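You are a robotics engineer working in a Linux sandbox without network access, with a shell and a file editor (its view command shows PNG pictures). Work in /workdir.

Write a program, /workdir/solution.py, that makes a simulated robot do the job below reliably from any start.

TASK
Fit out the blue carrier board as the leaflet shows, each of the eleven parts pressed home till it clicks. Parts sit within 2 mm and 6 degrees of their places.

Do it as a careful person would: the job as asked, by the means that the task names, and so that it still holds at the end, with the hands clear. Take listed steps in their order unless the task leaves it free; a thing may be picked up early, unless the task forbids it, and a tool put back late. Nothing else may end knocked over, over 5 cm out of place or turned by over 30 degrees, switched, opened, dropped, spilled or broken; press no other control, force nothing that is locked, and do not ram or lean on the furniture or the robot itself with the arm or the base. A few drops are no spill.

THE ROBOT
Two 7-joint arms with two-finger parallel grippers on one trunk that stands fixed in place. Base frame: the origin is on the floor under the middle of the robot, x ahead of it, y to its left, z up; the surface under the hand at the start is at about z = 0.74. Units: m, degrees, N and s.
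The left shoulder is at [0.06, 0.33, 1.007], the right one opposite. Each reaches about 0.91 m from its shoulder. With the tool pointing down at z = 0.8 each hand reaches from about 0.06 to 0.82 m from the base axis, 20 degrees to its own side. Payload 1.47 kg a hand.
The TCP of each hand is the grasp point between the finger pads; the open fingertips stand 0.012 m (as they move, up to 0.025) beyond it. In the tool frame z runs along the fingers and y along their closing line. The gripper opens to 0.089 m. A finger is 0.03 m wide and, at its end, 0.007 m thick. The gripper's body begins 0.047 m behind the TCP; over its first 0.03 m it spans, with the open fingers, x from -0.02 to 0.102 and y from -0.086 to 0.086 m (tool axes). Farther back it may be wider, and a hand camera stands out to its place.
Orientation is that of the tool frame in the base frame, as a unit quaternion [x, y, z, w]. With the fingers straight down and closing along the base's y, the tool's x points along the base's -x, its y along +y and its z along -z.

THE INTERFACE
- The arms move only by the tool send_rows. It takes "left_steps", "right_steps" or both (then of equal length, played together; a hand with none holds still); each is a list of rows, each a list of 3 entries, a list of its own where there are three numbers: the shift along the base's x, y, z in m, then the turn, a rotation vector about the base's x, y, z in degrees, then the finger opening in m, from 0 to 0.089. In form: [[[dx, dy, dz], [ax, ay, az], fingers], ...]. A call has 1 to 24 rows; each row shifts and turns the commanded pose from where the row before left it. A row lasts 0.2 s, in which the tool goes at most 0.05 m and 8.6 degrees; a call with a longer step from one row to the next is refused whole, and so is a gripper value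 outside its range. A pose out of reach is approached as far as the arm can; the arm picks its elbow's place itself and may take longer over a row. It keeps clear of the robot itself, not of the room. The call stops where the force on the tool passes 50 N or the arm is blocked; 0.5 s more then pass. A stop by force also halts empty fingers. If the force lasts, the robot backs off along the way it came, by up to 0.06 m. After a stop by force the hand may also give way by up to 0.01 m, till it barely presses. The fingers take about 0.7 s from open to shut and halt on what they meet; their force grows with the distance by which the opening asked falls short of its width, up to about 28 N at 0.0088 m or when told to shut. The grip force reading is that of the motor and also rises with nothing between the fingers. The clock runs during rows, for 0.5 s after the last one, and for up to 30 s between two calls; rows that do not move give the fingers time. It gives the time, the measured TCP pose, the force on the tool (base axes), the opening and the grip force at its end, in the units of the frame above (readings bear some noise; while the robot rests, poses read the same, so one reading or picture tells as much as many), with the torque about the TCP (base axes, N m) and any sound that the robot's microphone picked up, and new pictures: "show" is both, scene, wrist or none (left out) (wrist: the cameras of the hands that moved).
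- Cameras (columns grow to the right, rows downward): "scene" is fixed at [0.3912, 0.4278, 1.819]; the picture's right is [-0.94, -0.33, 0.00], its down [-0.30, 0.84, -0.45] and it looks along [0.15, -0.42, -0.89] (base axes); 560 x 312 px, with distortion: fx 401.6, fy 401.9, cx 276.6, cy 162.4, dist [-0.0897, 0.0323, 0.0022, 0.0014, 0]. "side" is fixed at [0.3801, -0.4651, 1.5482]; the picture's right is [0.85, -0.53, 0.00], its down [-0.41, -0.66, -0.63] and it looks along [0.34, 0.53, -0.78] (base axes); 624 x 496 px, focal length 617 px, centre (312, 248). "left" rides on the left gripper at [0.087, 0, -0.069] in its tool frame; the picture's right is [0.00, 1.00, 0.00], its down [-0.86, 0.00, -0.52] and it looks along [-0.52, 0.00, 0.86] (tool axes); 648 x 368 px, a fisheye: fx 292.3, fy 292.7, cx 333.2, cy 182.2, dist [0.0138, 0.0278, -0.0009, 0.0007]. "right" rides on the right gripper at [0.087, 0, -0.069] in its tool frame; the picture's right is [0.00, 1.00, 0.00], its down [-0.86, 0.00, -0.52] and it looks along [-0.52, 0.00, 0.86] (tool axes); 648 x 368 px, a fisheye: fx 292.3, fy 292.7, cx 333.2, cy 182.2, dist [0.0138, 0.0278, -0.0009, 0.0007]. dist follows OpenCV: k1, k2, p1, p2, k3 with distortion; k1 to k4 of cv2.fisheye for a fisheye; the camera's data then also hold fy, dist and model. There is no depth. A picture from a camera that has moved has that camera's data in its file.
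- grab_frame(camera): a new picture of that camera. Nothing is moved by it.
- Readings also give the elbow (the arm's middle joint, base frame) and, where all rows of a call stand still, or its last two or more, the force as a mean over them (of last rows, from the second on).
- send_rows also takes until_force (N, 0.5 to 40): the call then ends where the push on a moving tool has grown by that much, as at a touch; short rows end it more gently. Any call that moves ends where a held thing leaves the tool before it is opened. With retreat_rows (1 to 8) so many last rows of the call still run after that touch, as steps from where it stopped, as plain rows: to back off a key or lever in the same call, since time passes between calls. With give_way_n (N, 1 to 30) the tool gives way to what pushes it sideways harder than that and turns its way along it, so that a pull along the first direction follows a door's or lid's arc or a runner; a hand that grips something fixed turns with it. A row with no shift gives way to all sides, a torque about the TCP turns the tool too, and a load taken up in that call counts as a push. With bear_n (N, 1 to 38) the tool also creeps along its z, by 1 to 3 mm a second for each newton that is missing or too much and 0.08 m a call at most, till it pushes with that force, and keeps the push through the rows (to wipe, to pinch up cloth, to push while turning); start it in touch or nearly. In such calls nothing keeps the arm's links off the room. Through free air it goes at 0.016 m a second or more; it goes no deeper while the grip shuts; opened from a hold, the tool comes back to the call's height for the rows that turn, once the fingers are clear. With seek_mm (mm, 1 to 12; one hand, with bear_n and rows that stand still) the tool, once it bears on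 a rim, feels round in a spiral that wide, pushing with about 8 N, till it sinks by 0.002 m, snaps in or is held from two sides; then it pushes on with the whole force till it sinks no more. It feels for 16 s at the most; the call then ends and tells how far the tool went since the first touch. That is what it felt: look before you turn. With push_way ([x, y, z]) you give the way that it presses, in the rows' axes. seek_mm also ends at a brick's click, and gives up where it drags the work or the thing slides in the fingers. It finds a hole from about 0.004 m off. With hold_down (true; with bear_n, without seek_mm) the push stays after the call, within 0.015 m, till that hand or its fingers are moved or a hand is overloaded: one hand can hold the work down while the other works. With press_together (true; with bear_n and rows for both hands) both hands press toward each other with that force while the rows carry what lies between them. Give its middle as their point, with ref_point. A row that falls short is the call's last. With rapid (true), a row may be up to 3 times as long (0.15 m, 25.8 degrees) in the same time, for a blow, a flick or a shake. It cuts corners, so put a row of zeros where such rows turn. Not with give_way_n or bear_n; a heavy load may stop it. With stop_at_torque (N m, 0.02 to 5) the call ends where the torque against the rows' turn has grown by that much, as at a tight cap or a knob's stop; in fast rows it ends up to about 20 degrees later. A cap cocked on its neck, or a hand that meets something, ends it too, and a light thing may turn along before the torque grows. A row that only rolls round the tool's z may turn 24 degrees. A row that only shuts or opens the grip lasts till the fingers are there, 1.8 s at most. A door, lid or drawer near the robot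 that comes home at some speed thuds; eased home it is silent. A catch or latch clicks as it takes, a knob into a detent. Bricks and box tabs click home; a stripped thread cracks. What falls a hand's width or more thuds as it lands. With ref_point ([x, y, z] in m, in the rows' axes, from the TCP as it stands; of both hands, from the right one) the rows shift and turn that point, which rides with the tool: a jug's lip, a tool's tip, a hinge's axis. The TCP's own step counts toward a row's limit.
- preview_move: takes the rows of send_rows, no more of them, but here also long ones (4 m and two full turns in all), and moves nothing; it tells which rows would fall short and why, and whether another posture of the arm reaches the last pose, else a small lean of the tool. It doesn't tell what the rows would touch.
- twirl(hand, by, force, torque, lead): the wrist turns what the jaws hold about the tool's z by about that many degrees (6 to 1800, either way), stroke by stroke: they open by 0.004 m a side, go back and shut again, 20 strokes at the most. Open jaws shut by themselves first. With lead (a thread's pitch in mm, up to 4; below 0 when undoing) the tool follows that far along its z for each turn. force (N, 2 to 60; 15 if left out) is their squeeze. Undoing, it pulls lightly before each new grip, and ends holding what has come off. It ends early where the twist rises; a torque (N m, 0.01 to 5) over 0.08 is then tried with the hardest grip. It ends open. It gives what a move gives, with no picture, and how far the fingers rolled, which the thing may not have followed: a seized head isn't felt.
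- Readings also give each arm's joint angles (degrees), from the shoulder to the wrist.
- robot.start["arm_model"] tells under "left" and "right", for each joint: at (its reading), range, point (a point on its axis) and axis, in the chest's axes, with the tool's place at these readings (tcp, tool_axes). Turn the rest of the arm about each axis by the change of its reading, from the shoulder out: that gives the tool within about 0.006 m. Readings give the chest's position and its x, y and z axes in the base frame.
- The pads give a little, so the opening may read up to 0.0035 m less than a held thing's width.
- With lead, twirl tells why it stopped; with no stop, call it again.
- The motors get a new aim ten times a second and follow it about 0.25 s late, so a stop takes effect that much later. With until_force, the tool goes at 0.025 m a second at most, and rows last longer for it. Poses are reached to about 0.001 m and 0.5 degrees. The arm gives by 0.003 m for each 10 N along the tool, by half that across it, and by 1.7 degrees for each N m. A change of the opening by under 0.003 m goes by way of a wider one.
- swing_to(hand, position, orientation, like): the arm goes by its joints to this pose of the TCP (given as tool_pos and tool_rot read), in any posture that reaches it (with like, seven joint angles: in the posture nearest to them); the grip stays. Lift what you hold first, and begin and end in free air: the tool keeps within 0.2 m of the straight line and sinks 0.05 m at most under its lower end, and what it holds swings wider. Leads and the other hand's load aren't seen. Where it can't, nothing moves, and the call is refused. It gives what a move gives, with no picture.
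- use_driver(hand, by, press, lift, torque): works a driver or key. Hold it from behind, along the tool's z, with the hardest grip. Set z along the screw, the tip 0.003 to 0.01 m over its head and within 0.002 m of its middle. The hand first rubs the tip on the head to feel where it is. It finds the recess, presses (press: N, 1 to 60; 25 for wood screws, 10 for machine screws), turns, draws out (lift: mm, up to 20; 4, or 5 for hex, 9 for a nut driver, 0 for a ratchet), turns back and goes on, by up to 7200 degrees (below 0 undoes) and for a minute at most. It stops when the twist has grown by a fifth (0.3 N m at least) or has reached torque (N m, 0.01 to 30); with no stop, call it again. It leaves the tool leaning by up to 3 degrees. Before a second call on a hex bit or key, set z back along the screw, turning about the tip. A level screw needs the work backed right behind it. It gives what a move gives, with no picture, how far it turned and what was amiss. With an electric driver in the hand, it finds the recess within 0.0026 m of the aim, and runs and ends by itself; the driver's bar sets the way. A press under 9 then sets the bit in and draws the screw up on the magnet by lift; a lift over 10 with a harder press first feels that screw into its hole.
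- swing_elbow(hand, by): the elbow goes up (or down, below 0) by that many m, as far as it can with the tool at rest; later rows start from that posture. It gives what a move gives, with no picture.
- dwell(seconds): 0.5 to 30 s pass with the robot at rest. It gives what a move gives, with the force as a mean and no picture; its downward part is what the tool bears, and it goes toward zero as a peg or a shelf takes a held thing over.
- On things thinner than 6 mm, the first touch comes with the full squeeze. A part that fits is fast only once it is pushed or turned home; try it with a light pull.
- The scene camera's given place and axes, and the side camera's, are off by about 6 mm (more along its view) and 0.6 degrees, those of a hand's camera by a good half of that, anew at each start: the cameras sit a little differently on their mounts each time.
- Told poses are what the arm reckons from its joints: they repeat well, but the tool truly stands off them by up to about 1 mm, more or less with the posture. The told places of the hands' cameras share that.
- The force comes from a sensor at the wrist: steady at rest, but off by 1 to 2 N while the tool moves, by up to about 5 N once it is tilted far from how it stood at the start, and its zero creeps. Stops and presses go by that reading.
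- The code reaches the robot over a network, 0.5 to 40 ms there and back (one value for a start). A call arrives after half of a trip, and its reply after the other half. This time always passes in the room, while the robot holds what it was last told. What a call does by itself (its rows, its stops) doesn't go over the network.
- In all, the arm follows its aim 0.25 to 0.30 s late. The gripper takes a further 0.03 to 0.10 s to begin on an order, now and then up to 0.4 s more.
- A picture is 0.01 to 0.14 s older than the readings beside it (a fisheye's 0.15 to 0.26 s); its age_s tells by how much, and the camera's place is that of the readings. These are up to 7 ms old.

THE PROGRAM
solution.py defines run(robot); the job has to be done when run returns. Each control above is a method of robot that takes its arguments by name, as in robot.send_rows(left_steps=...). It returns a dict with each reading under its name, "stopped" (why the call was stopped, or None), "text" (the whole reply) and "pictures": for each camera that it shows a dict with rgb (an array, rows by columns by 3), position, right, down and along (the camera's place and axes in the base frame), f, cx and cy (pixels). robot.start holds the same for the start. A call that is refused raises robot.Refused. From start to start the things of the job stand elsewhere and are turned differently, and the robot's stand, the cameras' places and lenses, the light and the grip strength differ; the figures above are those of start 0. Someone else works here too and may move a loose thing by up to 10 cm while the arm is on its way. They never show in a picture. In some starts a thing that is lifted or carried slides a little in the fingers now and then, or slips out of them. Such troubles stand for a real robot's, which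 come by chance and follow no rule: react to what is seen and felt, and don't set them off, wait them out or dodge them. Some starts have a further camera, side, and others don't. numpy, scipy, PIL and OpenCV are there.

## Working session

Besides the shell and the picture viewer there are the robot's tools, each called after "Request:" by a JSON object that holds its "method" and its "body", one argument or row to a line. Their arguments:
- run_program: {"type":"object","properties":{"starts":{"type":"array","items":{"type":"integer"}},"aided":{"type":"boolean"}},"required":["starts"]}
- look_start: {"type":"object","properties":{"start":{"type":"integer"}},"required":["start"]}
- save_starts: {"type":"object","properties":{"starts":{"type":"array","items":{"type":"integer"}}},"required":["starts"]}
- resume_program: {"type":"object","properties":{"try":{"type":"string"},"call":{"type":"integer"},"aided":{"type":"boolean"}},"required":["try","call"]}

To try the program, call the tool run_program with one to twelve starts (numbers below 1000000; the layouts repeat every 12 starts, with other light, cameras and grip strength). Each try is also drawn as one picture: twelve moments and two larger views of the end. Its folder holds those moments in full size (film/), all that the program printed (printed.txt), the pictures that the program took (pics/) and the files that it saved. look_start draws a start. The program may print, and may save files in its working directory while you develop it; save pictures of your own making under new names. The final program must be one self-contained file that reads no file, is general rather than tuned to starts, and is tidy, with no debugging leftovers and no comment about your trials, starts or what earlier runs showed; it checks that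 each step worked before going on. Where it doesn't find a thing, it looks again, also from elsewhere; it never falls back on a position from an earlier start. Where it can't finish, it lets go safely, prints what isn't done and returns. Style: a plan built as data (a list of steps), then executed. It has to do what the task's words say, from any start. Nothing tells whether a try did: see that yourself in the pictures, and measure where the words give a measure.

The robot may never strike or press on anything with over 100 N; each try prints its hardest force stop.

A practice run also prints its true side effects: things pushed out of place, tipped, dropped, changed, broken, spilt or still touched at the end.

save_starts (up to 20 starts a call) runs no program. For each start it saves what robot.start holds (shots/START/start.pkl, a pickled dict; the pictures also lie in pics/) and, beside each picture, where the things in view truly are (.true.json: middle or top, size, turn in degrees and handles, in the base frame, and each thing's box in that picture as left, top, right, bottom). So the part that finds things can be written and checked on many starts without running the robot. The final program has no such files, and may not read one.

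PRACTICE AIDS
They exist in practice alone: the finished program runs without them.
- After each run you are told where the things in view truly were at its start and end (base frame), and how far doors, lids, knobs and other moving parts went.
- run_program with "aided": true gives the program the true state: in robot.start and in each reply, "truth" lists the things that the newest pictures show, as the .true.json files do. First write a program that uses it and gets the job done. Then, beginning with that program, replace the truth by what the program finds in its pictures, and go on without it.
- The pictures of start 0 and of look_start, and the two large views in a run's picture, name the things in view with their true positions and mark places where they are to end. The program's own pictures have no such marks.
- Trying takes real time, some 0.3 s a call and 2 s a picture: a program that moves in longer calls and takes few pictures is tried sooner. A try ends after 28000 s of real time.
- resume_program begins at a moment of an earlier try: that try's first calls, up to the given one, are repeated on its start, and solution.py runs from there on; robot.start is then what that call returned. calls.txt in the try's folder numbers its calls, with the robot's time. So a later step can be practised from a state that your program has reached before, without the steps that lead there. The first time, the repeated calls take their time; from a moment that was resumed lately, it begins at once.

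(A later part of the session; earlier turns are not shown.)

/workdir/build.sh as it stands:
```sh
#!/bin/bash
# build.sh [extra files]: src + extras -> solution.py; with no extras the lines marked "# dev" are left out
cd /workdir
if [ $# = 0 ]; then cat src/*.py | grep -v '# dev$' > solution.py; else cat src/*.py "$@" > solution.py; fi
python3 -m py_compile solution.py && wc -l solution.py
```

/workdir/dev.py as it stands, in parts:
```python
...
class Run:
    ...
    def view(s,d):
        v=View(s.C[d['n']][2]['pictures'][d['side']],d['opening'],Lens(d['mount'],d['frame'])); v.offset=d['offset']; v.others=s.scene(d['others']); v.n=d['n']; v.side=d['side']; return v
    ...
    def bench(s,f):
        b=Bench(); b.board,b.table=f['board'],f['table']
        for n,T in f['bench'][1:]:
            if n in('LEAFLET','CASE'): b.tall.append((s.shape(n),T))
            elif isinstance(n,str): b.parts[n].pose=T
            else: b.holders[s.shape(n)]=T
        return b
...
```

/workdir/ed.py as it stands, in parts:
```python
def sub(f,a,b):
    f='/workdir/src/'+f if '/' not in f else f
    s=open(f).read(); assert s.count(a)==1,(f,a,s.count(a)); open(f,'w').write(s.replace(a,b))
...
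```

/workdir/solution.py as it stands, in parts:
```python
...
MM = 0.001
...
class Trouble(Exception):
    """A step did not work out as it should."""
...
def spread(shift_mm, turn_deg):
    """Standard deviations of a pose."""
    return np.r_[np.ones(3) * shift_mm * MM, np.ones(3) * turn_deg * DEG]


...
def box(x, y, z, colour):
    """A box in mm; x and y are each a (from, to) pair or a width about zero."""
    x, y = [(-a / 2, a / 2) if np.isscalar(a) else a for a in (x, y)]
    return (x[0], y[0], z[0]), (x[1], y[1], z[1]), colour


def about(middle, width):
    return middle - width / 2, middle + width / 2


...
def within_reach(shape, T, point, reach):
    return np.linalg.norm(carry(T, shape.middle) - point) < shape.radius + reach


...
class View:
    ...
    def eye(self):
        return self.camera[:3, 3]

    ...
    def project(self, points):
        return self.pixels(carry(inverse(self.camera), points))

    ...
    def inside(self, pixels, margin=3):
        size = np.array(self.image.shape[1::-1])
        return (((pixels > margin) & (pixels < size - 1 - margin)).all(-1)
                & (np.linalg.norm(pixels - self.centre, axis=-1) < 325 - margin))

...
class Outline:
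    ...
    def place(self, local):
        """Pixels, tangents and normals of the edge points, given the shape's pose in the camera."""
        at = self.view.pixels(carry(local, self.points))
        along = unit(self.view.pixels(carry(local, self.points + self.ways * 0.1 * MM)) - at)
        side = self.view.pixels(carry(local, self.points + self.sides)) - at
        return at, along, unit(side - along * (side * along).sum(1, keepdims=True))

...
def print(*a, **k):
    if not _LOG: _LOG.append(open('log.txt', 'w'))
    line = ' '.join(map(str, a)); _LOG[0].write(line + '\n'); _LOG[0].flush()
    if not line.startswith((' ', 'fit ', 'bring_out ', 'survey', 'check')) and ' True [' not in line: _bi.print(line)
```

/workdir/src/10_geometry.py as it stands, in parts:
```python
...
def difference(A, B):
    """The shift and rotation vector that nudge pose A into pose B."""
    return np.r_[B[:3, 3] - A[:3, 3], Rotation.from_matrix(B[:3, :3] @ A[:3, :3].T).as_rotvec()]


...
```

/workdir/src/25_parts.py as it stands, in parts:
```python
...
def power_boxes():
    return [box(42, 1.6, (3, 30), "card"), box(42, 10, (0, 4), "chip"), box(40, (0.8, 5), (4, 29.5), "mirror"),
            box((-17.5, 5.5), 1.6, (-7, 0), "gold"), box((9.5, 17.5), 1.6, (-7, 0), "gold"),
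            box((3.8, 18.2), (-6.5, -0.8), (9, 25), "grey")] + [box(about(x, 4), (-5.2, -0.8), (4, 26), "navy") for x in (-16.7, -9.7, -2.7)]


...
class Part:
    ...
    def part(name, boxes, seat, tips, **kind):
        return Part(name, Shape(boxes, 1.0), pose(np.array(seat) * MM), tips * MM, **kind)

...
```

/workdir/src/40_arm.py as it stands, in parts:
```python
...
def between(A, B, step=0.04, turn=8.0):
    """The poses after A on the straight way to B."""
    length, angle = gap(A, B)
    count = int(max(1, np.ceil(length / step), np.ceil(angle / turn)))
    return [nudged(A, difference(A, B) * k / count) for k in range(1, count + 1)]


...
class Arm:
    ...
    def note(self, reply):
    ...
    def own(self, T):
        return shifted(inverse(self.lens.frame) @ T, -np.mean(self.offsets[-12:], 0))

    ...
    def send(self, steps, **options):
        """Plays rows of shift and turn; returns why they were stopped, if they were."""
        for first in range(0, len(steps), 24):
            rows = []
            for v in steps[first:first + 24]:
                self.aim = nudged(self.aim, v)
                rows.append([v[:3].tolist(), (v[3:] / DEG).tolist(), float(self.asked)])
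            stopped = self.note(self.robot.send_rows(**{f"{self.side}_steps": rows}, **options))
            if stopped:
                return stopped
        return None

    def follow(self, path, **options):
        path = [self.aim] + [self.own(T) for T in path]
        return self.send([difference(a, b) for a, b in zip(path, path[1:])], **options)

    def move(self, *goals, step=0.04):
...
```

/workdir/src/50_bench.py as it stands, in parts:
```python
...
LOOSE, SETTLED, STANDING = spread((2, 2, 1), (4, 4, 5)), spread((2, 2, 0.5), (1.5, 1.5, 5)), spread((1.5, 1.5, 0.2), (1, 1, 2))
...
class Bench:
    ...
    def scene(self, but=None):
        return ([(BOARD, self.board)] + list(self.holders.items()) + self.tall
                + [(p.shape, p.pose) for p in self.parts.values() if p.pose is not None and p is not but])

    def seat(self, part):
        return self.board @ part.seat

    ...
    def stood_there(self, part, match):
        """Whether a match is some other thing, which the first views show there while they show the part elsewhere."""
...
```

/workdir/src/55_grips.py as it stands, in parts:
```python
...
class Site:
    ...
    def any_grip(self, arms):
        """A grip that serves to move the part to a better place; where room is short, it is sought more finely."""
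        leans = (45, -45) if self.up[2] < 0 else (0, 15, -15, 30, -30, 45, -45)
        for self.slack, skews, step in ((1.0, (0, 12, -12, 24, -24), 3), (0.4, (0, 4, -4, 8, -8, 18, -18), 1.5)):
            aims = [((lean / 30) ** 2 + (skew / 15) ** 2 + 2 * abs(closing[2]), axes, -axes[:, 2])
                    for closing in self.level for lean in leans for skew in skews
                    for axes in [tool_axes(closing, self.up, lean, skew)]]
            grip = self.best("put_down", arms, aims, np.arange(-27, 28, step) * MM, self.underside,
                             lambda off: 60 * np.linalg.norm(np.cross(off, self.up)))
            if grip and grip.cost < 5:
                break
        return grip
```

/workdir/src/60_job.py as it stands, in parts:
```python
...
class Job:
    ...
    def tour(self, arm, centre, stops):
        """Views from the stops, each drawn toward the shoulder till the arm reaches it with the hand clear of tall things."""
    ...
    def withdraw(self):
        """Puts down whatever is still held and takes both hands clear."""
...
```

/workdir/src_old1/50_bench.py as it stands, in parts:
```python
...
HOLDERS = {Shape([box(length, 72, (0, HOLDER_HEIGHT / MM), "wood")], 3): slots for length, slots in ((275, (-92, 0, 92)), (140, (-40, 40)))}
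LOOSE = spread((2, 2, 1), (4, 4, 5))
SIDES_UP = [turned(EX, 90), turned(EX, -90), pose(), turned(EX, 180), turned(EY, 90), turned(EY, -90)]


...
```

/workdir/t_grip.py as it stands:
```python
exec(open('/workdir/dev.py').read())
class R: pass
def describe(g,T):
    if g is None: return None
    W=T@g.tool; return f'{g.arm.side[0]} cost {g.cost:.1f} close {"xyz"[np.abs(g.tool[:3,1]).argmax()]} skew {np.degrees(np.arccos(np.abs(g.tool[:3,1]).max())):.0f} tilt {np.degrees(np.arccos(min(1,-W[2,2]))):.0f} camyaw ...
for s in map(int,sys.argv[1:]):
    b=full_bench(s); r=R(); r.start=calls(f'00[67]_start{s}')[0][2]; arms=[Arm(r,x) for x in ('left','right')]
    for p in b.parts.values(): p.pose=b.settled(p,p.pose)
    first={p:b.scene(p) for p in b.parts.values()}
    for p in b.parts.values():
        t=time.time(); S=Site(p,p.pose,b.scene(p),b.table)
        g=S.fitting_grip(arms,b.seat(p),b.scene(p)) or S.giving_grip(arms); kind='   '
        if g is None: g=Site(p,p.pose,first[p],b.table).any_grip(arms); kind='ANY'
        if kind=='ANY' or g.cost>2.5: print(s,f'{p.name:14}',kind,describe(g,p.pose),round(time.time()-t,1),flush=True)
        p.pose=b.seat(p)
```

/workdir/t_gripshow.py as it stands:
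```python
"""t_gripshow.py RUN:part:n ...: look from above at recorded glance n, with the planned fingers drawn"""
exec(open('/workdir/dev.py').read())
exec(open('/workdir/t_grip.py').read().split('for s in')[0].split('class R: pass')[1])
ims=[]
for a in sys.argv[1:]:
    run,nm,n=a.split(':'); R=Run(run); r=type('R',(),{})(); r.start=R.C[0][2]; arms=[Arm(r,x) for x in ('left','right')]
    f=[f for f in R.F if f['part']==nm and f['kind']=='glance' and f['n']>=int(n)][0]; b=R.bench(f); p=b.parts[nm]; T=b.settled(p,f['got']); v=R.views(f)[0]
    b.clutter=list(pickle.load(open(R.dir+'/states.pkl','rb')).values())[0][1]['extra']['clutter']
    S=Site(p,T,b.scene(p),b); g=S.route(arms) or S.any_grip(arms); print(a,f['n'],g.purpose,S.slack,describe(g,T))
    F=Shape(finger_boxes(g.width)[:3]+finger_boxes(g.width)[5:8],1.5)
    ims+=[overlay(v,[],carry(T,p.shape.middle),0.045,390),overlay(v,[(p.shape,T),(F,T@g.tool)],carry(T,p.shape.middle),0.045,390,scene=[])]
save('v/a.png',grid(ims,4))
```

View /workdir/v/a.png

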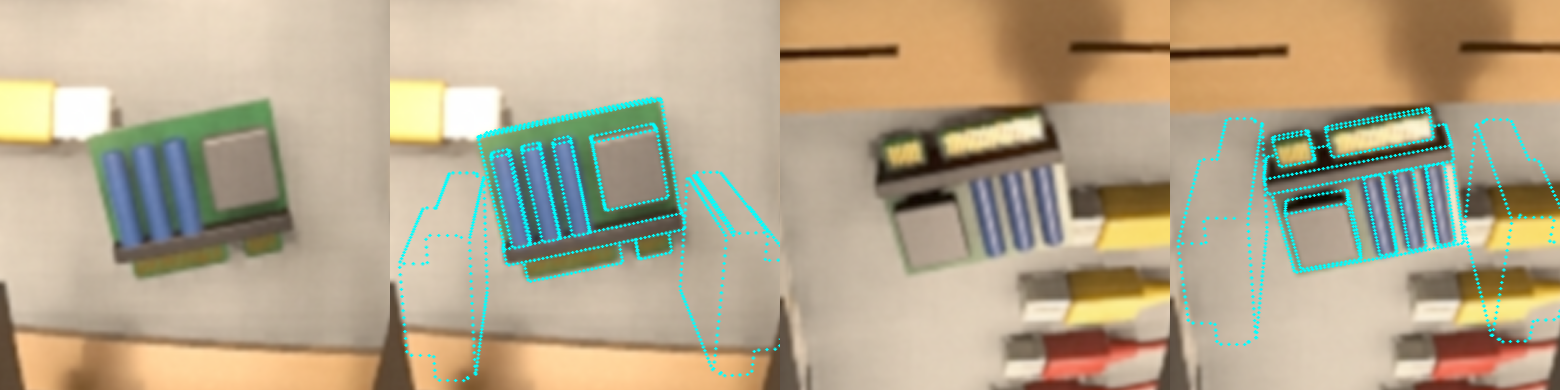

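```bash
cd /workdir; cat t_calls.py; python3 t_calls.py 023_start323 428 436; python3 t_calls.py 023_start323 458 474; echo; python3 t_calls.py 022_start203 424 445
```

```text
exec(open('/workdir/dev.py').read())
R=Run(sys.argv[1]); a,b=int(sys.argv[2]),int(sys.argv[3])
for i in range(a,min(b,len(R.C))):
    c=R.C[i]; s='left' if 'left_steps' in c[1] or c[1].get('hand')=='left' or c[1].get('camera')=='left' else 'right' if c[0]!='dwell' else s if i>a else 'left'
    kw={k:(np.round(np.sum([r[0] for r in v],0)*1000).tolist(),np.round(np.sum([r[1] for r in v],0)).tolist(),len(v),round(v[-1][2],3)) if k.endswith('steps') else np.round(v,2).tolist() if isinstance(v,list) else v for k,v in c[1].items() if k not in('orientation',)}
    r=c[2]; print(i,c[0][:5],*kw.values(),*([s,r[s+'_tool_pos'],r[s+'_wrist_force'],np.round(r[s+'_joint angles']).astype(int).tolist(),r[s+'_grip_width'],(r['stopped'] or '')[:60]] if 'left_tool_pos' in r else []))
428 dwell 0.5 left [0.6725, 0.1559, 0.8157] [0.0, 0.2, -0.2] [31, 68, -12, 40, -19, 94, 119] 0.0616 
429 grab_ left
430 send_ ([-1.0, 12.0, -10.0], [-2.0, 6.0, -11.0], 2, 0.065) left [0.6713, 0.1686, 0.8061] [0.0, -0.1, -0.2] [30, 62, -10, 53, -21, 86, 109] 0.0645 
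431 send_ ([-3.0, 23.0, -32.0], [0.0, 0.0, 0.0], 12, 0.065) 3.5 left [0.669, 0.1864, 0.7795] [0.1, -0.5, -0.3] [30, 61, -10, 59, -22, 80, 110] 0.0649 stopped in row 10 (left hand): the force on the tool changed
432 send_ ([3.0, -18.0, 27.0], [0.0, -0.0, 0.0], 3, 0.065) left [0.6715, 0.1685, 0.8056] [0.0, 0.1, -0.5] [30, 62, -10, 53, -21, 86, 109] 0.0645 
433 dwell 1.0 left [0.671, 0.1686, 0.8067] [0.3, 0.5, -0.4] [31, 62, -10, 53, -21, 86, 109] 0.0645 
434 send_ ([2.0, -23.0, 33.0], [-0.0, 0.0, 0.0], 4, 0.065) left [0.6736, 0.1463, 0.8394] [0.1, 0.3, -0.5] [32, 65, -10, 41, -20, 94, 107] 0.0645 
435 dwell 1.0 left [0.6736, 0.1464, 0.8395] [0.3, 0.6, -1.0] [32, 65, -10, 41, -20, 94, 107] 0.0645 
458 send_ ([16.0, -0.0, -40.0], [0.0, 0.0, 0.0], 2, 0.06) left [0.6767, 0.1567, 0.8234] [-0.7, 0.4, -0.3] [23, 57, -2, 54, -14, 84, -62] 0.0596 
459 dwell 0.5 left [0.6771, 0.1566, 0.8237] [0.3, -0.2, -0.4] [23, 57, -2, 53, -14, 84, -62] 0.0596 
460 grab_ left
461 send_ ([-4.0, 8.0, -14.0], [0.0, -1.0, -1.0], 1, 0.061) left [0.6719, 0.1652, 0.8075] [0.0, -0.2, -0.5] [23, 55, -2, 61, -15, 78, -62] 0.0607 
462 send_ ([-4.0, 14.0, -37.0], [0.0, -0.0, 0.0], 11, 0.061) 3.5 left [0.6683, 0.1788, 0.7697] [0.1, 0.3, 0.1] [22, 55, -3, 66, -16, 72, -62] 0.0607 
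463 dwell 0.5 left [0.6683, 0.1786, 0.7699] [0.4, 0.3, -0.2] [22, 55, -3, 66, -16, 72, -62] 0.0607 
464 send_ ([0.0, 0.0, 0.0], [0.0, 0.0, 0.0], 1, 0.0) left [0.6685, 0.1786, 0.7702] [0.3, 0.1, -0.3] [22, 55, -3, 66, -16, 72, -61] 0.0436 
465 send_ ([5.0, -18.0, 46.0], [0.0, 0.0, -0.0], 5, 0.0) left [0.6734, 0.1606, 0.8159] [0.3, 0.1, -0.6] [23, 55, -2, 59, -16, 80, -62] 0.0429 
466 send_ ([-13.0, -0.0, 55.0], [0.0, 0.0, 0.0], 3, 0.0) left [0.675, 0.1606, 0.861] [0.9, -0.3, 0.5] [23, 52, -2, 56, -16, 84, -64] 0.0 stopped in row 3 (left hand): the held thing left the tool; 
467 dwell 1.0 left [0.674, 0.1608, 0.8576] [0.2, 0.5, -0.4] [23, 53, -2, 56, -16, 84, -64] 0.0 
468 send_ ([0.0, 0.0, 0.0], [0.0, 0.0, 0.0], 1, 0.008) left [0.674, 0.1608, 0.8576] [0.2, 0.2, -0.7] [23, 53, -2, 56, -16, 84, -64] 0.0079 
469 send_ ([3.0, -14.0, 34.0], [0.0, 0.0, 0.0], 5, 0.008) left [0.6764, 0.1462, 0.8917] [0.3, 0.1, -0.4] [24, 55, -2, 46, -15, 92, -64] 0.0079 
470 dwell 1.0 left [0.6765, 0.1465, 0.8913] [0.5, 0.0, -0.5] [24, 55, -2, 46, -15, 92, -64] 0.0079 
471 send_ ([-18.0, -0.0, 2.0], [-0.0, -0.0, -0.0], 2, 0.089) left [0.6588, 0.1463, 0.8933] [0.1, -0.3, -0.4] [24, 49, -2, 57, -15, 88, -63] 0.0889 
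472 swing left [0.66, 0.17, 0.91] [-4.93, 24.73, 24.44, 101.36, -20.91, 43.09, -150.0] left [0.6603, 0.165, 0.9056] [0.1, 0.3, -0.2] [-4, 25, 23, 101, -20, 43, -151] 0.0889 
473 send_ ([13.0, -0.0, -5.0], [0.0, 0.0, -0.0], 2, 0.089) left [0.674, 0.1653, 0.9006] [0.6, 0.2, -0.6] [-3, 27, 22, 98, -20, 44, -151] 0.0889 

424 send_ ([5.0, -0.0, -51.0], [-0.0, -0.0, 0.0], 3, 0.061) left [0.6656, 0.1563, 0.8166] [-0.1, -0.2, -0.1] [34, 57, -12, 61, -22, 81, 125] 0.0608 
425 dwell 0.5 left [0.6656, 0.1562, 0.8169] [0.1, -0.3, 0.2] [34, 57, -12, 61, -22, 81, 125] 0.0608 
426 grab_ left
427 send_ ([3.0, 10.0, -13.0], [-1.0, 3.0, 1.0], 1, 0.061) left [0.6687, 0.1665, 0.8034] [0.2, -0.1, -0.2] [32, 60, -12, 56, -20, 83, 123] 0.0608 
428 send_ ([-2.0, 23.0, -33.0], [-0.0, 0.0, -0.0], 11, 0.061) 3.5 left [0.6672, 0.1888, 0.773] [-0.7, 0.0, -0.1] [31, 60, -12, 63, -21, 77, 124] 0.0608 stopped in row 11 (left hand): the force on the tool changed
429 dwell 0.5 left [0.6673, 0.1886, 0.7731] [-0.6, -0.1, 0.0] [31, 60, -12, 63, -21, 77, 124] 0.0608 
430 send_ ([0.0, 0.0, 0.0], [0.0, 0.0, 0.0], 1, 0.0) left [0.6674, 0.1885, 0.7733] [0.1, -0.2, 0.2] [31, 60, -12, 63, -21, 77, 124] 0.0468 
431 send_ ([3.0, -29.0, 41.0], [-0.0, 0.0, 0.0], 5, 0.0) left [0.6696, 0.1589, 0.8136] [0.0, -0.3, -0.2] [32, 61, -12, 53, -20, 86, 122] 0.0468 
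432 send_ ([-9.0, -0.0, 61.0], [-0.0, 0.0, 0.0], 3, 0.0) left [0.6604, 0.1592, 0.8745] [0.1, -0.2, -0.2] [34, 55, -13, 54, -20, 90, 120] 0.0468 
433 swing left [0.38, 0.06, 0.87] [56.88, 5.72, -11.75, 125.68, -10.27, 60.49, 144.0] left [0.3772, 0.0598, 0.8716] [0.0, -0.1, 0.1] [53, 6, -8, 126, -11, 60, 144] 0.0432 
434 dwell 1.0 left [0.3777, 0.0598, 0.8715] [-0.1, -0.2, 0.1] [53, 6, -8, 126, -11, 60, 144] 0.0432 
435 dwell 1.0 left [0.3777, 0.0597, 0.8715] [0.0, 0.0, 0.0] [53, 6, -8, 126, -11, 60, 144] 0.0432 
436 send_ ([-0.0, 0.0, -76.0], [-15.0, -0.0, -3.0], 4, 0.0) left [0.3775, 0.0602, 0.7953] [0.0, -0.1, 0.0] [50, 8, -9, 140, 3, 32, 128] 0.0432 
437 send_ ([0.0, -0.0, -30.0], [-0.0, -0.0, -0.0], 14, 0.0) 3.5 left [0.3779, 0.0592, 0.7722] [-0.1, 0.1, 1.3] [49, 12, -8, 140, 4, 28, 127] 0.0424 stopped in row 14 (left hand): the force on the tool changed
438 send_ ([0.0, 0.0, 0.0], [0.0, 0.0, 0.0], 1, 0.061) left [0.3779, 0.0603, 0.7722] [0.1, -0.1, 0.1] [49, 12, -8, 140, 4, 28, 127] 0.0612 
439 send_ ([0.0, 1.0, 55.0], [0.0, 0.0, 0.0], 2, 0.061) left [0.3774, 0.0615, 0.8267] [-0.4, 0.4, -0.3] [49, 3, -9, 139, 1, 38, 129] 0.0612 
440 send_ ([-1.0, 1.0, 33.0], [-0.0, -0.0, -0.0], 1, 0.089) left [0.3773, 0.0622, 0.8604] [0.2, -0.3, 0.5] [49, -1, -9, 138, 0, 43, 130] 0.0888 
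441 swing left [0.36, 0.04, 0.88] [70.76, -2.57, -26.84, 134.76, -1.57, 47.55, -135.0] left [0.3651, 0.0378, 0.8807] [-0.1, -0.3, 0.0] [50, -2, -6, 135, 0, 47, -136] 0.0888 
442 send_ ([0.0, -0.0, -5.0], [0.0, 0.0, 0.0], 2, 0.089) left [0.3654, 0.0378, 0.8754] [0.0, -0.3, 0.1] [49, -2, -6, 135, 0, 46, -136] 0.0888 
443 dwell 0.5 left [0.3654, 0.0378, 0.8755] [0.0, -0.2, 0.0] [49, -2, -6, 135, 0, 46, -136] 0.0888 
444 grab_ left
```

```bash
cd /workdir; grep -v '^     ' runs/022_start209/log.txt | sed -n 1,60p | cut -c1-200; ls runs/022_start209 | head; tail -5 runs/022_start209/printed.txt
```

```text
survey
  [call 0 t 0 real 0]
red module: 0.52 True [0.7169 0.0541 0.7532]
yellow module: 0.33 True [0.622  0.096  0.7532]
green module: 0.41 True [0.7169 0.0963 0.7532]
orange module: 0.46 True [0.6221 0.0539 0.7532]
clock: 0.26 True [ 0.669  -0.2318  0.7532]
radio: 0.36 True [ 0.6715 -0.2739  0.7532]
power module: 0.37 True [0.5855 0.0119 0.7451]
cooler: 0.85 True [ 0.433  -0.0566  0.7392]
relay: 0.34 True [ 0.3527 -0.0224  0.747 ]
blue fuse: 0.57 True [ 0.7423 -0.0789  0.7422]
red fuse: 0.47 True [ 0.3922 -0.2545  0.7422]
bring_out cooler
  [call 63 t 70 real 613]
bring_out relay
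  [call 63 t 70 real 618]
bring_out power module
  [call 63 t 70 real 618]
  seen from above: 0.60 0.73 0.61 0.73 [-0.7  0.4 -0.   1.8  0.9 -0.4]
  left grip put_down 0.5 play 7 [ 0.3 -1.   1.5 -0.  -0.  -0. ]
  width 42.0 42.0 [ 0.1 -0.1 -0.1]
power module: 0.38 True [0.417  0.0258 0.7442]
bring_out blue fuse
  [call 100 t 152 real 706]
  seen from above: 0.67 0.80 0.69 0.80 [ -0.7  -0.2  -0.1 157.  -86.7  -4.5]
  right grip put_down 1.5 play 7 [-0.6 -0.5 -0.1 -0.  -0.1 -0.3]
  width 19.2 0.0 [-0.1 -0.3  0.1]
the fingers did not close on the blue fuse
blue fuse: 0.00 False [ 0.7418 -0.0792  0.7422]
red module: 0.47 True [0.7171 0.0543 0.7532]
yellow module: 0.33 True [0.6219 0.0958 0.7532]
green module: 0.44 True [0.7171 0.0962 0.7532]
orange module: 0.46 True [0.6219 0.0538 0.7532]
clock: 0.20 True [ 0.6688 -0.2319  0.7532]
radio: 0.40 True [ 0.6712 -0.274   0.7532]
blue fuse: 0.23 False [ 0.6536 -0.3716  0.7451]
blue fuse: 0.21 True [ 0.7133 -0.3794  0.7499]
  seen from above: 0.27 0.44 0.27 0.44 [-0.9 -1.   0.  -0.  -0.9  1.1]
  right grip put_down 1.6 play 7 [ 0.6 -0.2  0.4  0.2  0.1 -0.1]
  width 19.2 0.0 [-0.1 -0.5 -0.1]
the fingers did not close on the blue fuse
blue fuse: 0.22 False [ 0.7142 -0.3569  0.7649]
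red module: 0.52 True [0.7171 0.0542 0.7532]
yellow module: 0.32 True [0.6218 0.0957 0.7532]
green module: 0.42 True [0.717  0.0962 0.7532]
orange module: 0.47 True [0.6218 0.054  0.7532]
clock: 0.28 True [ 0.6688 -0.2321  0.7532]
radio: 0.39 True [ 0.6711 -0.274   0.7532]
blue fuse: 0.25 True [ 0.6547 -0.3706  0.7469]
  seen from above: 0.21 0.28 0.26 0.48 [ 1.2  3.6  0.1 -0.6 -1.   7.5]
the blue fuse is not where it was
blue fuse: 0.20 False [ 0.7121 -0.3585  0.7504]
red module: 0.54 True [0.7171 0.0541 0.7532]
yellow module: 0.30 True [0.6218 0.0958 0.7532]
green module: 0.44 True [0.717  0.0962 0.7532]
orange module: 0.48 True [0.6218 0.054  0.7532]
clock: 0.23 True [ 0.6687 -0.2319  0.7532]
radio: 0.38 True [ 0.6711 -0.2739  0.7532]
blue fuse: 0.25 True [ 0.6529 -0.3717  0.7451]
calls.pkl
calls.txt
film
film.png
fits.pkl
log.txt
pics
printed.txt
solution.py
states.pkl
blue fuse: 0.16 False [0.5749 0.1557 0.7736]
the blue fuse is not where it was
blue fuse: 0.18 False [0.619  0.3242 0.7441]
the blue fuse is not where it was
Not finished: the blue fuse could not be fitted. Still to fit: blue fuse, red fuse
```

```bash
cd /workdir; python3 t_calls.py 022_start209 100 118; python3 t_gripshow.py "022_start209:blue fuse:100" "023_start317:blue fuse:60"; grep -n "bring_out blue" -A5 runs/023_start317/log.txt runs/020_start10[15]/log.txt runs/016_start5/log.txt 2>/dev/null| cut -c1-150
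```

```text
100 grab_ left
101 send_ ([-0.0, 1.0, 5.0], [-0.0, -0.0, -0.0], 1, 0.089) left [0.4166, 0.0384, 0.8805] [0.1, -0.2, -0.1] [46, 5, -7, 127, 1, 48, 129] 0.0889 
102 swing left [0.32, 0.46, 0.98] [-21.57, -37.03, -4.14, 146.38, -2.64, 70.6, 126.0] left [0.3201, 0.4612, 0.9835] [0.3, -0.3, 0.0] [-21, -37, -5, 147, -3, 70, 126] 0.0889 
103 send_ ([-0.0, -0.0, -5.0], [0.0, 0.0, 0.0], 2, 0.089) left [0.3202, 0.4608, 0.9779] [0.1, -0.1, 0.1] [-21, -37, -5, 147, -3, 69, 126] 0.0889 
104 send_ ([1.0, -0.0, 5.0], [-0.0, -0.0, 0.0], 1, 0.033) right [0.3212, -0.4613, 0.9835] [0.2, -0.2, -0.1] [-14, -37, -10, 146, -6, 70, 99] 0.0329 
105 swing right [0.66, -0.07, 0.86] [31.62, 36.19, -6.1, 88.06, -11.81, 47.97, -117.0] right [0.6593, -0.0703, 0.8549] [-0.4, -1.0, -0.1] [29, 36, -3, 88, -14, 48, -116] 0.0329 
106 send_ ([65.0, 0.0, -34.0], [-0.0, -0.0, -0.0], 3, 0.033) right [0.7247, -0.0699, 0.821] [-0.5, -0.3, -0.5] [26, 52, -2, 67, -12, 53, -120] 0.0329 
107 dwell 0.5 right [0.7247, -0.0698, 0.8214] [-0.2, -0.4, 0.2] [26, 52, -2, 67, -12, 53, -120] 0.0329 
108 grab_ right
109 send_ ([3.0, -2.0, -15.0], [-0.0, 0.0, -0.0], 1, 0.033) right [0.728, -0.0716, 0.8079] [-0.2, -0.4, -0.1] [26, 53, -2, 67, -13, 52, -120] 0.0329 
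110 send_ ([9.0, -5.0, -39.0], [0.0, 0.0, -0.0], 11, 0.033) 3.5 right [0.736, -0.0774, 0.7682] [-0.3, -0.6, 0.1] [25, 58, -2, 64, -13, 49, -119] 0.0329 
111 dwell 0.5 right [0.736, -0.0773, 0.7684] [-0.1, -0.2, 0.0] [25, 58, -2, 64, -13, 49, -119] 0.0329 
112 send_ ([0.0, 0.0, 0.0], [0.0, 0.0, 0.0], 1, 0.0) right [0.736, -0.0773, 0.7684] [-0.1, -0.3, 0.1] [25, 58, -2, 64, -13, 49, -119] 0.0 
113 send_ ([0.0, 0.0, 0.0], [0.0, 0.0, 0.0], 1, 0.033) right [0.736, -0.0773, 0.7684] [-0.1, -0.3, -0.2] [25, 58, -2, 64, -13, 49, -119] 0.0329 
114 send_ ([-9.0, 5.0, 39.0], [-0.0, -0.0, 0.0], 4, 0.033) right [0.7267, -0.072, 0.8063] [-0.2, -0.2, 0.0] [26, 53, -4, 67, -11, 52, -120] 0.0329 
115 dwell 1.0 right [0.7271, -0.0722, 0.8066] [0.0, -0.5, 0.0] [26, 53, -4, 67, -11, 52, -120] 0.0329 
116 dwell 1.0 right [0.7271, -0.0722, 0.8067] [-0.3, -0.4, 0.0] [26, 53, -4, 67, -11, 52, -120] 0.0329 
117 send_ ([-10.0, 5.0, 38.0], [-0.0, -0.0, -0.0], 4, 0.033) right [0.7178, -0.0674, 0.8446] [-0.1, -0.5, -0.2] [27, 49, -3, 68, -12, 54, -120] 0.0329 
022_start209:blue fuse:100 108 put_down 1.0 r cost 1.5 close x skew 0 tilt 15 camyaw -29 w 19/33 tcp [  0.  -26.6   5.3]
023_start317:blue fuse:60 108 put_down 1.0 r cost 1.5 close x skew 0 tilt 15 camyaw 150 w 19/33 tcp [ 0.  26.6  5.3]
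runs/023_start317/log.txt:24:bring_out blue fuse
runs/023_start317/log.txt-25-  [call 100 t 159 real 1066]
runs/023_start317/log.txt-26-  seen from above: 0.62 0.70 0.62 0.70 [-0.8 -0.2  0.   0.3 -0.  -1.3]
runs/023_start317/log.txt-27-  right grip put_down 1.5 play 7 [ 0.2 -0.6  0.5 -0.1 -0.1  0.1]
runs/023_start317/log.txt-28-  width 19.2 19.2 [0.3 0.1 0.2]
runs/023_start317/log.txt-29-blue fuse: 0.27 True [0.4225 0.1242 0.7415]
--
runs/020_start101/log.txt:50:bring_out blue fuse
runs/020_start101/log.txt-51-  [call 295 t 529 real 958]
runs/020_start101/log.txt-52-  seen from above: 0.60 0.83 0.61 0.83 [ -0.1  -0.6  -0.  157.7 -85.9  -3.2]
runs/020_start101/log.txt-53-  right grip put_down 1.5 play 7 [ 0.4 -0.2  0.6 -0.  -0.1  0.2]
runs/020_start101/log.txt-54-  width 19.2 19.3 [-0.2  0.2  0.4]
runs/020_start101/log.txt-55-blue fuse: 0.33 True [0.425  0.1213 0.7422]
--
runs/020_start105/log.txt:20:bring_out blue fuse
runs/020_start105/log.txt-21-  [call 58 t 71 real 381]
runs/020_start105/log.txt-22-bring_out red fuse
runs/020_start105/log.txt-23-  [call 58 t 71 real 381]
runs/020_start105/log.txt-24-fit red module
runs/020_start105/log.txt-25-  [call 58 t 71 real 385]
```

View /workdir/v/a.png

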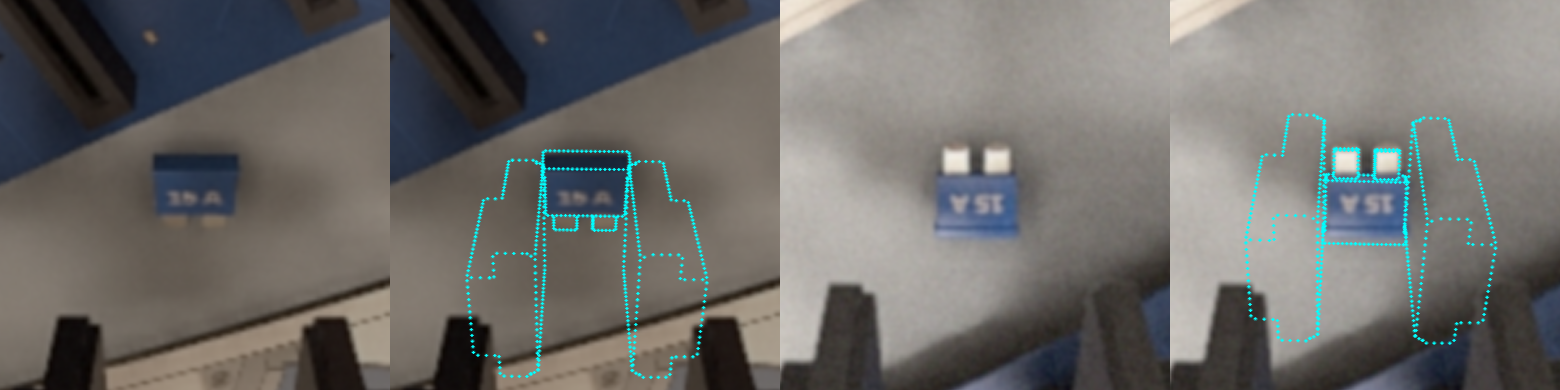

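```bash
cd /workdir; cat ed.py; cat > /tmp/e1.py <<'EOF'
import sys; sys.path.insert(0,'/workdir')
from ed import *
sub('40_arm.py' if False else 'src/40_arm.py','''            stopped = self.note(self.robot.send_rows(**{f"{self.side}_steps": rows}, **options))
            if stopped:
                return stopped
''','''            try:
                reply = self.robot.send_rows(**{f"{self.side}_steps": rows}, **options)
            except self.robot.Refused as refusal:
                self.aim = self.reading
                raise Trouble(f"a move of the {self.side} arm was refused: {refusal}") from refusal
            if self.note(reply):
                return reply["stopped"]
''')
EOF
./build.sh; awk '{ if (length($0)>120) c++; if (length($0)>130) d++; if (length($0)>140) e++ } END {print c, d, e}' solution.py
python3 - <<'EOF'
import ast,collections,re
src=open('/workdir/solution.py').read(); t=ast.parse(src)
words=collections.Counter(re.findall(r'[A-Za-z_][A-Za-z_0-9]*',src))
for n in ast.walk(t):
    names=[]
    if isinstance(n,(ast.FunctionDef,ast.ClassDef)): names=[n.name]
    elif isinstance(n,ast.Name) and isinstance(n.ctx,ast.Store): names=[n.id]
    elif isinstance(n,ast.Attribute) and isinstance(n.ctx,ast.Store): names=[n.attr]
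    elif isinstance(n,ast.arg): names=[n.arg]
    for x in names:
        if words[x]<2: print('unused',x,n.lineno)
for f in ast.walk(t):
    if isinstance(f,ast.FunctionDef):
        st={n.id for n in ast.walk(f) if isinstance(n,ast.Name) and isinstance(n.ctx,ast.Store)}|{a.arg for a in f.args.args}
        ld={n.id for n in ast.walk(f) if isinstance(n,ast.Name) and isinstance(n.ctx,ast.Load)}
        if st-ld-{'_','self'}: print(f.name,st-ld-{'_','self'})
at={n.attr for n in ast.walk(t) if isinstance(n,ast.Attribute) and isinstance(n.ctx,ast.Store)}
al={n.attr for n in ast.walk(t) if isinstance(n,ast.Attribute) and isinstance(n.ctx,ast.Load)}
print(at-al)
EOF
grep -n "print(\|open(\|dev" solution.py | grep -v deviations
```

```text
def sub(f,a,b):
    f='/workdir/src/'+f if '/' not in f else f
    s=open(f).read(); assert s.count(a)==1,(f,a,s.count(a)); open(f,'w').write(s.replace(a,b))
def cut(f,a,b,new):
    f='/workdir/src/'+f if '/' not in f else f
    s=open(f).read(); i=s.index(a); j=s.index(b,i) if b else len(s); open(f,'w').write(s[:i]+new+s[j:])
1823 solution.py
49 15 7
unused run 1815
unused __post_init__ 328
set()
1768:                print(trouble)
1819:            print(step, *what)
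1822:        print(f"Not finished: {trouble}. Still to fit:", ", ".join(p.name for p in job.bench.parts.values() if not p.home))
```

```bash
cd /workdir; cp -r src src_old7; cat > /tmp/e1.py <<'EOF'
import sys; sys.path.insert(0,'/workdir')
from ed import *
sub('40_arm.py','''            stopped = self.note(self.robot.send_rows(**{f"{self.side}_steps": rows}, **options))
            if stopped:
                return stopped
''','''            try:
                reply = self.robot.send_rows(**{f"{self.side}_steps": rows}, **options)
            except self.robot.Refused as refusal:
                self.aim = self.reading
                raise Trouble(f"a move of the {self.side} arm was refused: {refusal}") from refusal
            if self.note(reply):
                return reply["stopped"]
''')
sub('40_arm.py','''        path = [self.aim] + [self.own(T) for T in path]
        return self.send([difference(a, b) for a, b in zip(path, path[1:])], **options)
''','''        poses = [self.aim]
        for T in path:
            poses += between(poses[-1], self.own(T), 0.049, 8.55)
        return self.send([difference(a, b) for a, b in zip(poses, poses[1:])], **options)
''')
sub('55_grips.py','''        for self.slack, skews, step in ((1.0, (0, 12, -12, 24, -24), 3), (0.4, (0, 4, -4, 8, -8, 18, -18), 1.5)):
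''','''        for slack, skews, step in ((1.0, (0, 12, -12, 24, -24), 3), (0.4, (0, 4, -4, 8, -8, 18, -18), 1.5)):
            self.slack = slack
''')
sub('60_job.py','''        print(f"Not finished: {trouble}. Still to fit:", ", ".join(p.name for p in job.bench.parts.values() if not p.home))
    job.withdraw()''','''        print(f"Not finished: {trouble}. Still to fit:", ", ".join(p.name for p in job.bench.parts.values() if not p.home))
    else:
        print("All eleven parts are home.")
    finally:
        job.withdraw()''')
EOF
python3 /tmp/e1.py; ./build.sh; awk '{ if (length($0)>125) print FILENAME": "FNR": "$0 }' src/*.py | grep -v '# dev$'
```

```text
1833 solution.py
src/20_models.py: 33:         boxes += [box(about(70, 72), about(y, 9.4), (0, 9), "black"), box(about(-8, 12.4), about(y, 12.4), (0, 0.05), "chip")]
src/20_models.py: 34:     boxes += [box(about(-84, 45.2), about(60, 9.8), (0, 9.5), "cream"), box(about(-92, 24), about(20, 17), (0, 10.3), "black"),
src/20_models.py: 35:               box(about(-92, 21.8), about(-20, 8), (0, 10.3), "black"), box(about(-92, 21.8), about(-60, 8), (0, 10.3), "black"),
src/20_models.py: 36:               box(about(-47, 23.2), about(-20, 8.6), (0, 8.4), "cream"), box(about(-47, 13.7), about(-60, 7.4), (0, 9.4), "steel"),
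src/20_models.py: 50: LEAFLET = Shape([box((0, 3), 420, (0, 14), "white"), box((0, 3), (-210, -203), (14, 90), "white"), box((0, 3), (203, 210), (14, 90), "white"),
src/25_parts.py: 20:     return [box(22.6, 15.6, (0, 25.9), "grey"), box((-8.2, -1.8), 1.6, (-7, 0), "gold"), box((4.4, 8.1), 1.6, (-7, 0), "gold")]
src/25_parts.py: 26:             box((3.8, 18.2), (-6.5, -0.8), (9, 25), "grey")] + [box(about(x, 4), (-5.2, -0.8), (4, 26), "navy") for x in (-16.7, -9.7, -2.7)]
src/25_parts.py: 61:         self.sections = [np.array(list(itertools.product(*ticks[:k], [self.body.middle[k]], *ticks[k + 1:]))) for k in range(3)]
src/35_search.py: 76:                 for layer, channel, (a, b), (c, d) in zip(layers, channels, (first + cells).tolist(), (last + cells).tolist()):
src/40_arm.py: 63:         awkward = (0.5 * first[:, 2] ** 2 + 0.3 * forearm ** 2 + 0.3 * (first[:, 0] - np.arctan2(reach[:, 1], reach[:, 0])) ** 2
src/40_arm.py: 171:         """Comes to the goal in short steps with rests, which keep it on its line, till it touches; gives the unloaded force."""
src/40_arm.py: 265:         """Goes up, across and down to a goal; by a swing where the posture has to change much, if need be by way of the side."""
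src/50_bench.py: 20:     deviations = np.r_[spread((3.5, 3.5, 6), 0.5), spread((8, 8, 3), (0.15, 0.15, 3)), np.tile(spread(0.2, 0.06), len(views))]
src/50_bench.py: 42: LOOSE, SETTLED, STANDING = spread((2, 2, 1), (4, 4, 5)), spread((2, 2, 0.5), (1.5, 1.5, 5)), spread((1.5, 1.5, 0.2), (1, 1, 2))
src/50_bench.py: 100:         matches = [fit(self.best_views(views, shape, T, others), shape, T, others, spread((8, 8, 0.3), (0.1, 0.1, 3)), (10, 7, 5, 3, 2))
src/50_bench.py: 129:             filled = sum(ndimage.map_coordinates(mark, view.project(points).T[::-1], order=0) for view, mark in zip(views, marks)) >= 2
src/50_bench.py: 147:         before = fit(self.best_views(self.first_views, shape, match.pose, others), shape, match.pose, others, LOOSE, (3, 2, 1.5))
src/50_bench.py: 156:                        for other, at in [(UNDER_BOARD, self.board)] + others if within_reach(other, at, points[0], shape.radius * 2)))
src/50_bench.py: 166:             worth.append((clear * view.inside(view.project(points)) * np.abs(view.eye[2] - points[:, 2]) / distance ** 3).sum())
src/50_bench.py: 184:         return part.clicked and any(np.all(np.abs(difference(seat, T)) < spread((2.5, 2.5, 4.5), 7)) for seat in part.alike(self.seat(part)))
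src/50_bench.py: 238:             return chart.search(part.shape, [resting(part.shape, T, floor) for T in stances], range(0, 360, 6), count=8, allowed=allowed)
src/50_bench.py: 243:             slots = [T @ pose((x * MM, y * MM, HOLDER_HEIGHT)) for shape, T in self.holders.items() for x in HOLDERS[shape] for y in (-21, 21)]
src/50_bench.py: 245:             yield chart.search(part.shape, [pose(EZ * (self.table + HOLDER_HEIGHT))], range(0, 360, 4), allowed=allowed), 0.22
src/50_bench.py: 247:         leaning, steep = ([turned(axis, angle) @ T for T in usual for axis in (EX, EY) for angle in (-tilt, tilt)] for tilt in (25, 55))
src/50_bench.py: 258:             matches = sorted((match for match in matches if not self.stood_there(part, match)), key=lambda match: -match.evidence)
src/50_bench.py: 259:             matches = [self.polish(part, views, match) for match in matches[:2] if match.evidence > max(0.05, 0.75 * matches[0].evidence)]
src/55_grips.py: 70:                    and abs((T @ missed.tool)[:3, 1] @ (self.pose @ grip.tool)[:3, 1]) > 0.99 for T, missed in self.part.misses)
src/55_grips.py: 105:         return self.best("press_home", arms, aims, np.arange(-9, 10, 3) * MM, self.part.tips, lambda off: 100 * np.hypot(*off[:2]), self.part.alike(seat))
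src/55_grips.py: 114:         return self.best("hand_over", arms, [(0.0, tool_axes(closing, self.up), self.up)], slides, self.underside, lambda off: 60 * abs(off[2] + 3 * MM))
src/60_job.py: 5:     ("bring_out", "cooler"), ("bring_out", "relay"), ("bring_out", "power module"), ("bring_out", "blue fuse"), ("bring_out", "red fuse"),
src/60_job.py: 56:         """Views from the stops, each drawn toward the shoulder till the arm reaches it with the hand clear of tall things."""
src/60_job.py: 78:                 views += self.tour(arm, np.array(centre), [(-0.24, 0.1, 0, 0), (-0.1, 0.02, 0, 0)][:1 + (bench.board is None)])
src/60_job.py: 113:         ring = [(-0.1 * np.cos(yaw * DEG), -0.1 * np.sin(yaw * DEG), yaw, 15 * (place[0] > 0.65)) for yaw in (0, 90, 180, 270)]
src/60_job.py: 211:         places = np.array([np.r_[bench.board[0, 3] - ahead, y, bench.table] for ahead in (0.17, 0.19, 0.21) for y in np.arange(-0.2, 0.21, 0.02)])
src/60_job.py: 405:             later = [thing for thing in bench.scene(part) if thing[0] not in gone] + [(p.shape, bench.seat(p)) for p in earlier]
```

```bash
cd /workdir; cp solution.py /tmp/before.py; cat > /tmp/e2.py <<'EOF'
import sys; sys.path.insert(0,'/workdir')
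from ed import *
def brk(f, before, after, indent):
    sub(f, before + ' ' + after, before + '\n' + ' ' * indent + after)
m='20_models.py'
brk(m,'box(about(70, 72), about(y, 9.4), (0, 9), "black"),','box(about(-8, 12.4)',18)
brk(m,'(0, 9.5), "cream"),','box(about(-92, 24)',14)
brk(m,'about(-20, 8), (0, 10.3), "black"),','box(about(-92, 21.8), about(-60',14)
brk(m,'(0, 8.4), "cream"),','box(about(-47, 13.7)',14)
brk(m,'(-210, -203), (14, 90), "white"),','box((0, 3), (203, 210)',17)
sub(m,'(203, 210), (14, 90), "white"),\n                 box((0, 3), 406, (14, 90), "unknown"), box(','(203, 210), (14, 90), "white"), box((0, 3), 406, (14, 90), "unknown"),\n                 box(')
m='25_parts.py'
brk(m,'box(22.6, 15.6, (0, 25.9), "grey"),','box((-8.2',12)
sub(m,'''    return [box(42, 1.6, (3, 30), "card"), box(42, 10, (0, 4), "chip"), box(40, (0.8, 5), (4, 29.5), "mirror"),
            box((-17.5, 5.5), 1.6, (-7, 0), "gold"), box((9.5, 17.5), 1.6, (-7, 0), "gold"),
            box((3.8, 18.2), (-6.5, -0.8), (9, 25), "grey")] + [box(about(x, 4), (-5.2, -0.8), (4, 26), "navy") for x in (-16.7, -9.7, -2.7)]''',
'''    return ([box(42, 1.6, (3, 30), "card"), box(42, 10, (0, 4), "chip"), box(40, (0.8, 5), (4, 29.5), "mirror"),
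             box((-17.5, 5.5), 1.6, (-7, 0), "gold"), box((9.5, 17.5), 1.6, (-7, 0), "gold"),
             box((3.8, 18.2), (-6.5, -0.8), (9, 25), "grey")]
            + [box(about(x, 4), (-5.2, -0.8), (4, 26), "navy") for x in (-16.7, -9.7, -2.7)])''')
brk(m,'*ticks[k + 1:])))','for k in range(3)]',25)
brk('35_search.py','zip(layers, channels, (first + cells).tolist(),','(last + cells).tolist())',58)
m='40_arm.py'
brk(m,'0.3 * forearm ** 2','+ 0.3 * (first[:, 0]',19)
sub(m,'"""Comes to the goal in short steps with rests, which keep it on its line, till it touches; gives the unloaded force."""','"""Nears the goal in short steps with rests, which keep it in line, till it touches; gives the unloaded force."""')
sub(m,'"""Goes up, across and down to a goal; by a swing where the posture has to change much, if need be by way of the side."""','"""Goes up, across and down to a goal; swings where the posture changes much, if need be by way of the side."""')
m='50_bench.py'
brk(m,'spread((8, 8, 3), (0.15, 0.15, 3)),','np.tile(',23)
sub(m,'LOOSE, SETTLED, STANDING = spread((2, 2, 1), (4, 4, 5)), spread((2, 2, 0.5), (1.5, 1.5, 5)), spread((1.5, 1.5, 0.2), (1, 1, 2))','LOOSE = spread((2, 2, 1), (4, 4, 5))\nSETTLED = spread((2, 2, 0.5), (1.5, 1.5, 5))\nSTANDING = spread((1.5, 1.5, 0.2), (1, 1, 2))')
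sub(m,'''shape, T, others, spread((8, 8, 0.3), (0.1, 0.1, 3)), (10, 7, 5, 3, 2))
                   for T in guesses]''','''shape, T, others,
                       spread((8, 8, 0.3), (0.1, 0.1, 3)), (10, 7, 5, 3, 2)) for T in guesses]''')
brk(m,'order=0)','for view, mark in zip(views, marks)) >= 2',25)
brk(m,'match.pose, others), shape, match.pose, others,','LOOSE, (3, 2, 1.5))',21)
brk(m,'self.board)] + others','if within_reach(other',23)
brk(m,'worth.append((clear * view.inside(view.project(points))','* np.abs(view.eye[2]',26)
brk(m,'spread((2.5, 2.5, 4.5), 7))','for seat in part.alike',36)
brk(m,'range(0, 360, 6),','count=8, allowed=allowed)',32)
brk(m,'HOLDER_HEIGHT))','for shape, T in self.holders.items() for x',21)
brk(m,'range(0, 360, 4),','allowed=allowed), 0.22',31)
brk(m,'for angle in (-tilt, tilt)]','for tilt in (25, 55))',26)
brk(m,'if not self.stood_there(part, match)),','key=lambda match: -match.evidence)',29)
brk(m,'for match in matches[:2]','if match.evidence > max',23)
m='55_grips.py'
brk(m,'> 0.99','for T, missed in self.part.misses)',19)
brk(m,'* MM, self.part.tips,','lambda off: 100',25)
brk(m,'slides, self.underside,','lambda off: 60 * abs',25)
m='60_job.py'
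sub(m,'''    ("bring_out", "cooler"), ("bring_out", "relay"), ("bring_out", "power module"), ("bring_out", "blue fuse"), ("bring_out", "red fuse"),''','''    ("bring_out", "cooler"), ("bring_out", "relay"), ("bring_out", "power module"),
    ("bring_out", "blue fuse"), ("bring_out", "red fuse"),''')
sub(m,'"""Views from the stops, each drawn toward the shoulder till the arm reaches it with the hand clear of tall things."""','"""Views from the stops, each drawn toward the shoulder till the hand gets there clear of tall things."""')
brk(m,'self.tour(arm, np.array(centre),','[(-0.24',35)
brk(m,'15 * (place[0] > 0.65))','for yaw in (0, 90, 180, 270)]',16)
brk(m,'y, bench.table]','for ahead in (0.17',27)
sub(m,'''            later = [thing for thing in bench.scene(part) if thing[0] not in gone] + [(p.shape, bench.seat(p)) for p in earlier]''','''            later = ([thing for thing in bench.scene(part) if thing[0] not in gone]
                     + [(p.shape, bench.seat(p)) for p in earlier])''')
EOF
python3 /tmp/e2.py && ./build.sh && python3 - <<'EOF'
import ast,difflib
a,b=(ast.unparse(ast.parse(open(f).read())).splitlines() for f in ('/tmp/before.py','/workdir/solution.py'))
for l in difflib.unified_diff(a,b,lineterm='',n=0): print(l[:170])
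EOF
awk '{ if (length($0)>125) print FNR": "$0 }' solution.py
```

```text
1865 solution.py
--- 
+++ 
@@ -760 +760 @@
-        """Comes to the goal in short steps with rests, which keep it on its line, till it touches; gives the unloaded force."""
+        """Nears the goal in short steps with rests, which keep it in line, till it touches; gives the unloaded force."""
@@ -853 +853 @@
-        """Goes up, across and down to a goal; by a swing where the posture has to change much, if need be by way of the side."""
+        """Goes up, across and down to a goal; swings where the posture changes much, if need be by way of the side."""
@@ -901 +901,3 @@
-LOOSE, SETTLED, STANDING = (spread((2, 2, 1), (4, 4, 5)), spread((2, 2, 0.5), (1.5, 1.5, 5)), spread((1.5, 1.5, 0.2), (1, 1, 2)))
+LOOSE = spread((2, 2, 1), (4, 4, 5))
+SETTLED = spread((2, 2, 0.5), (1.5, 1.5, 5))
+STANDING = spread((1.5, 1.5, 0.2), (1, 1, 2))
@@ -1262 +1264 @@
-        """Views from the stops, each drawn toward the shoulder till the arm reaches it with the hand clear of tall things."""
+        """Views from the stops, each drawn toward the shoulder till the hand gets there clear of tall things."""
```

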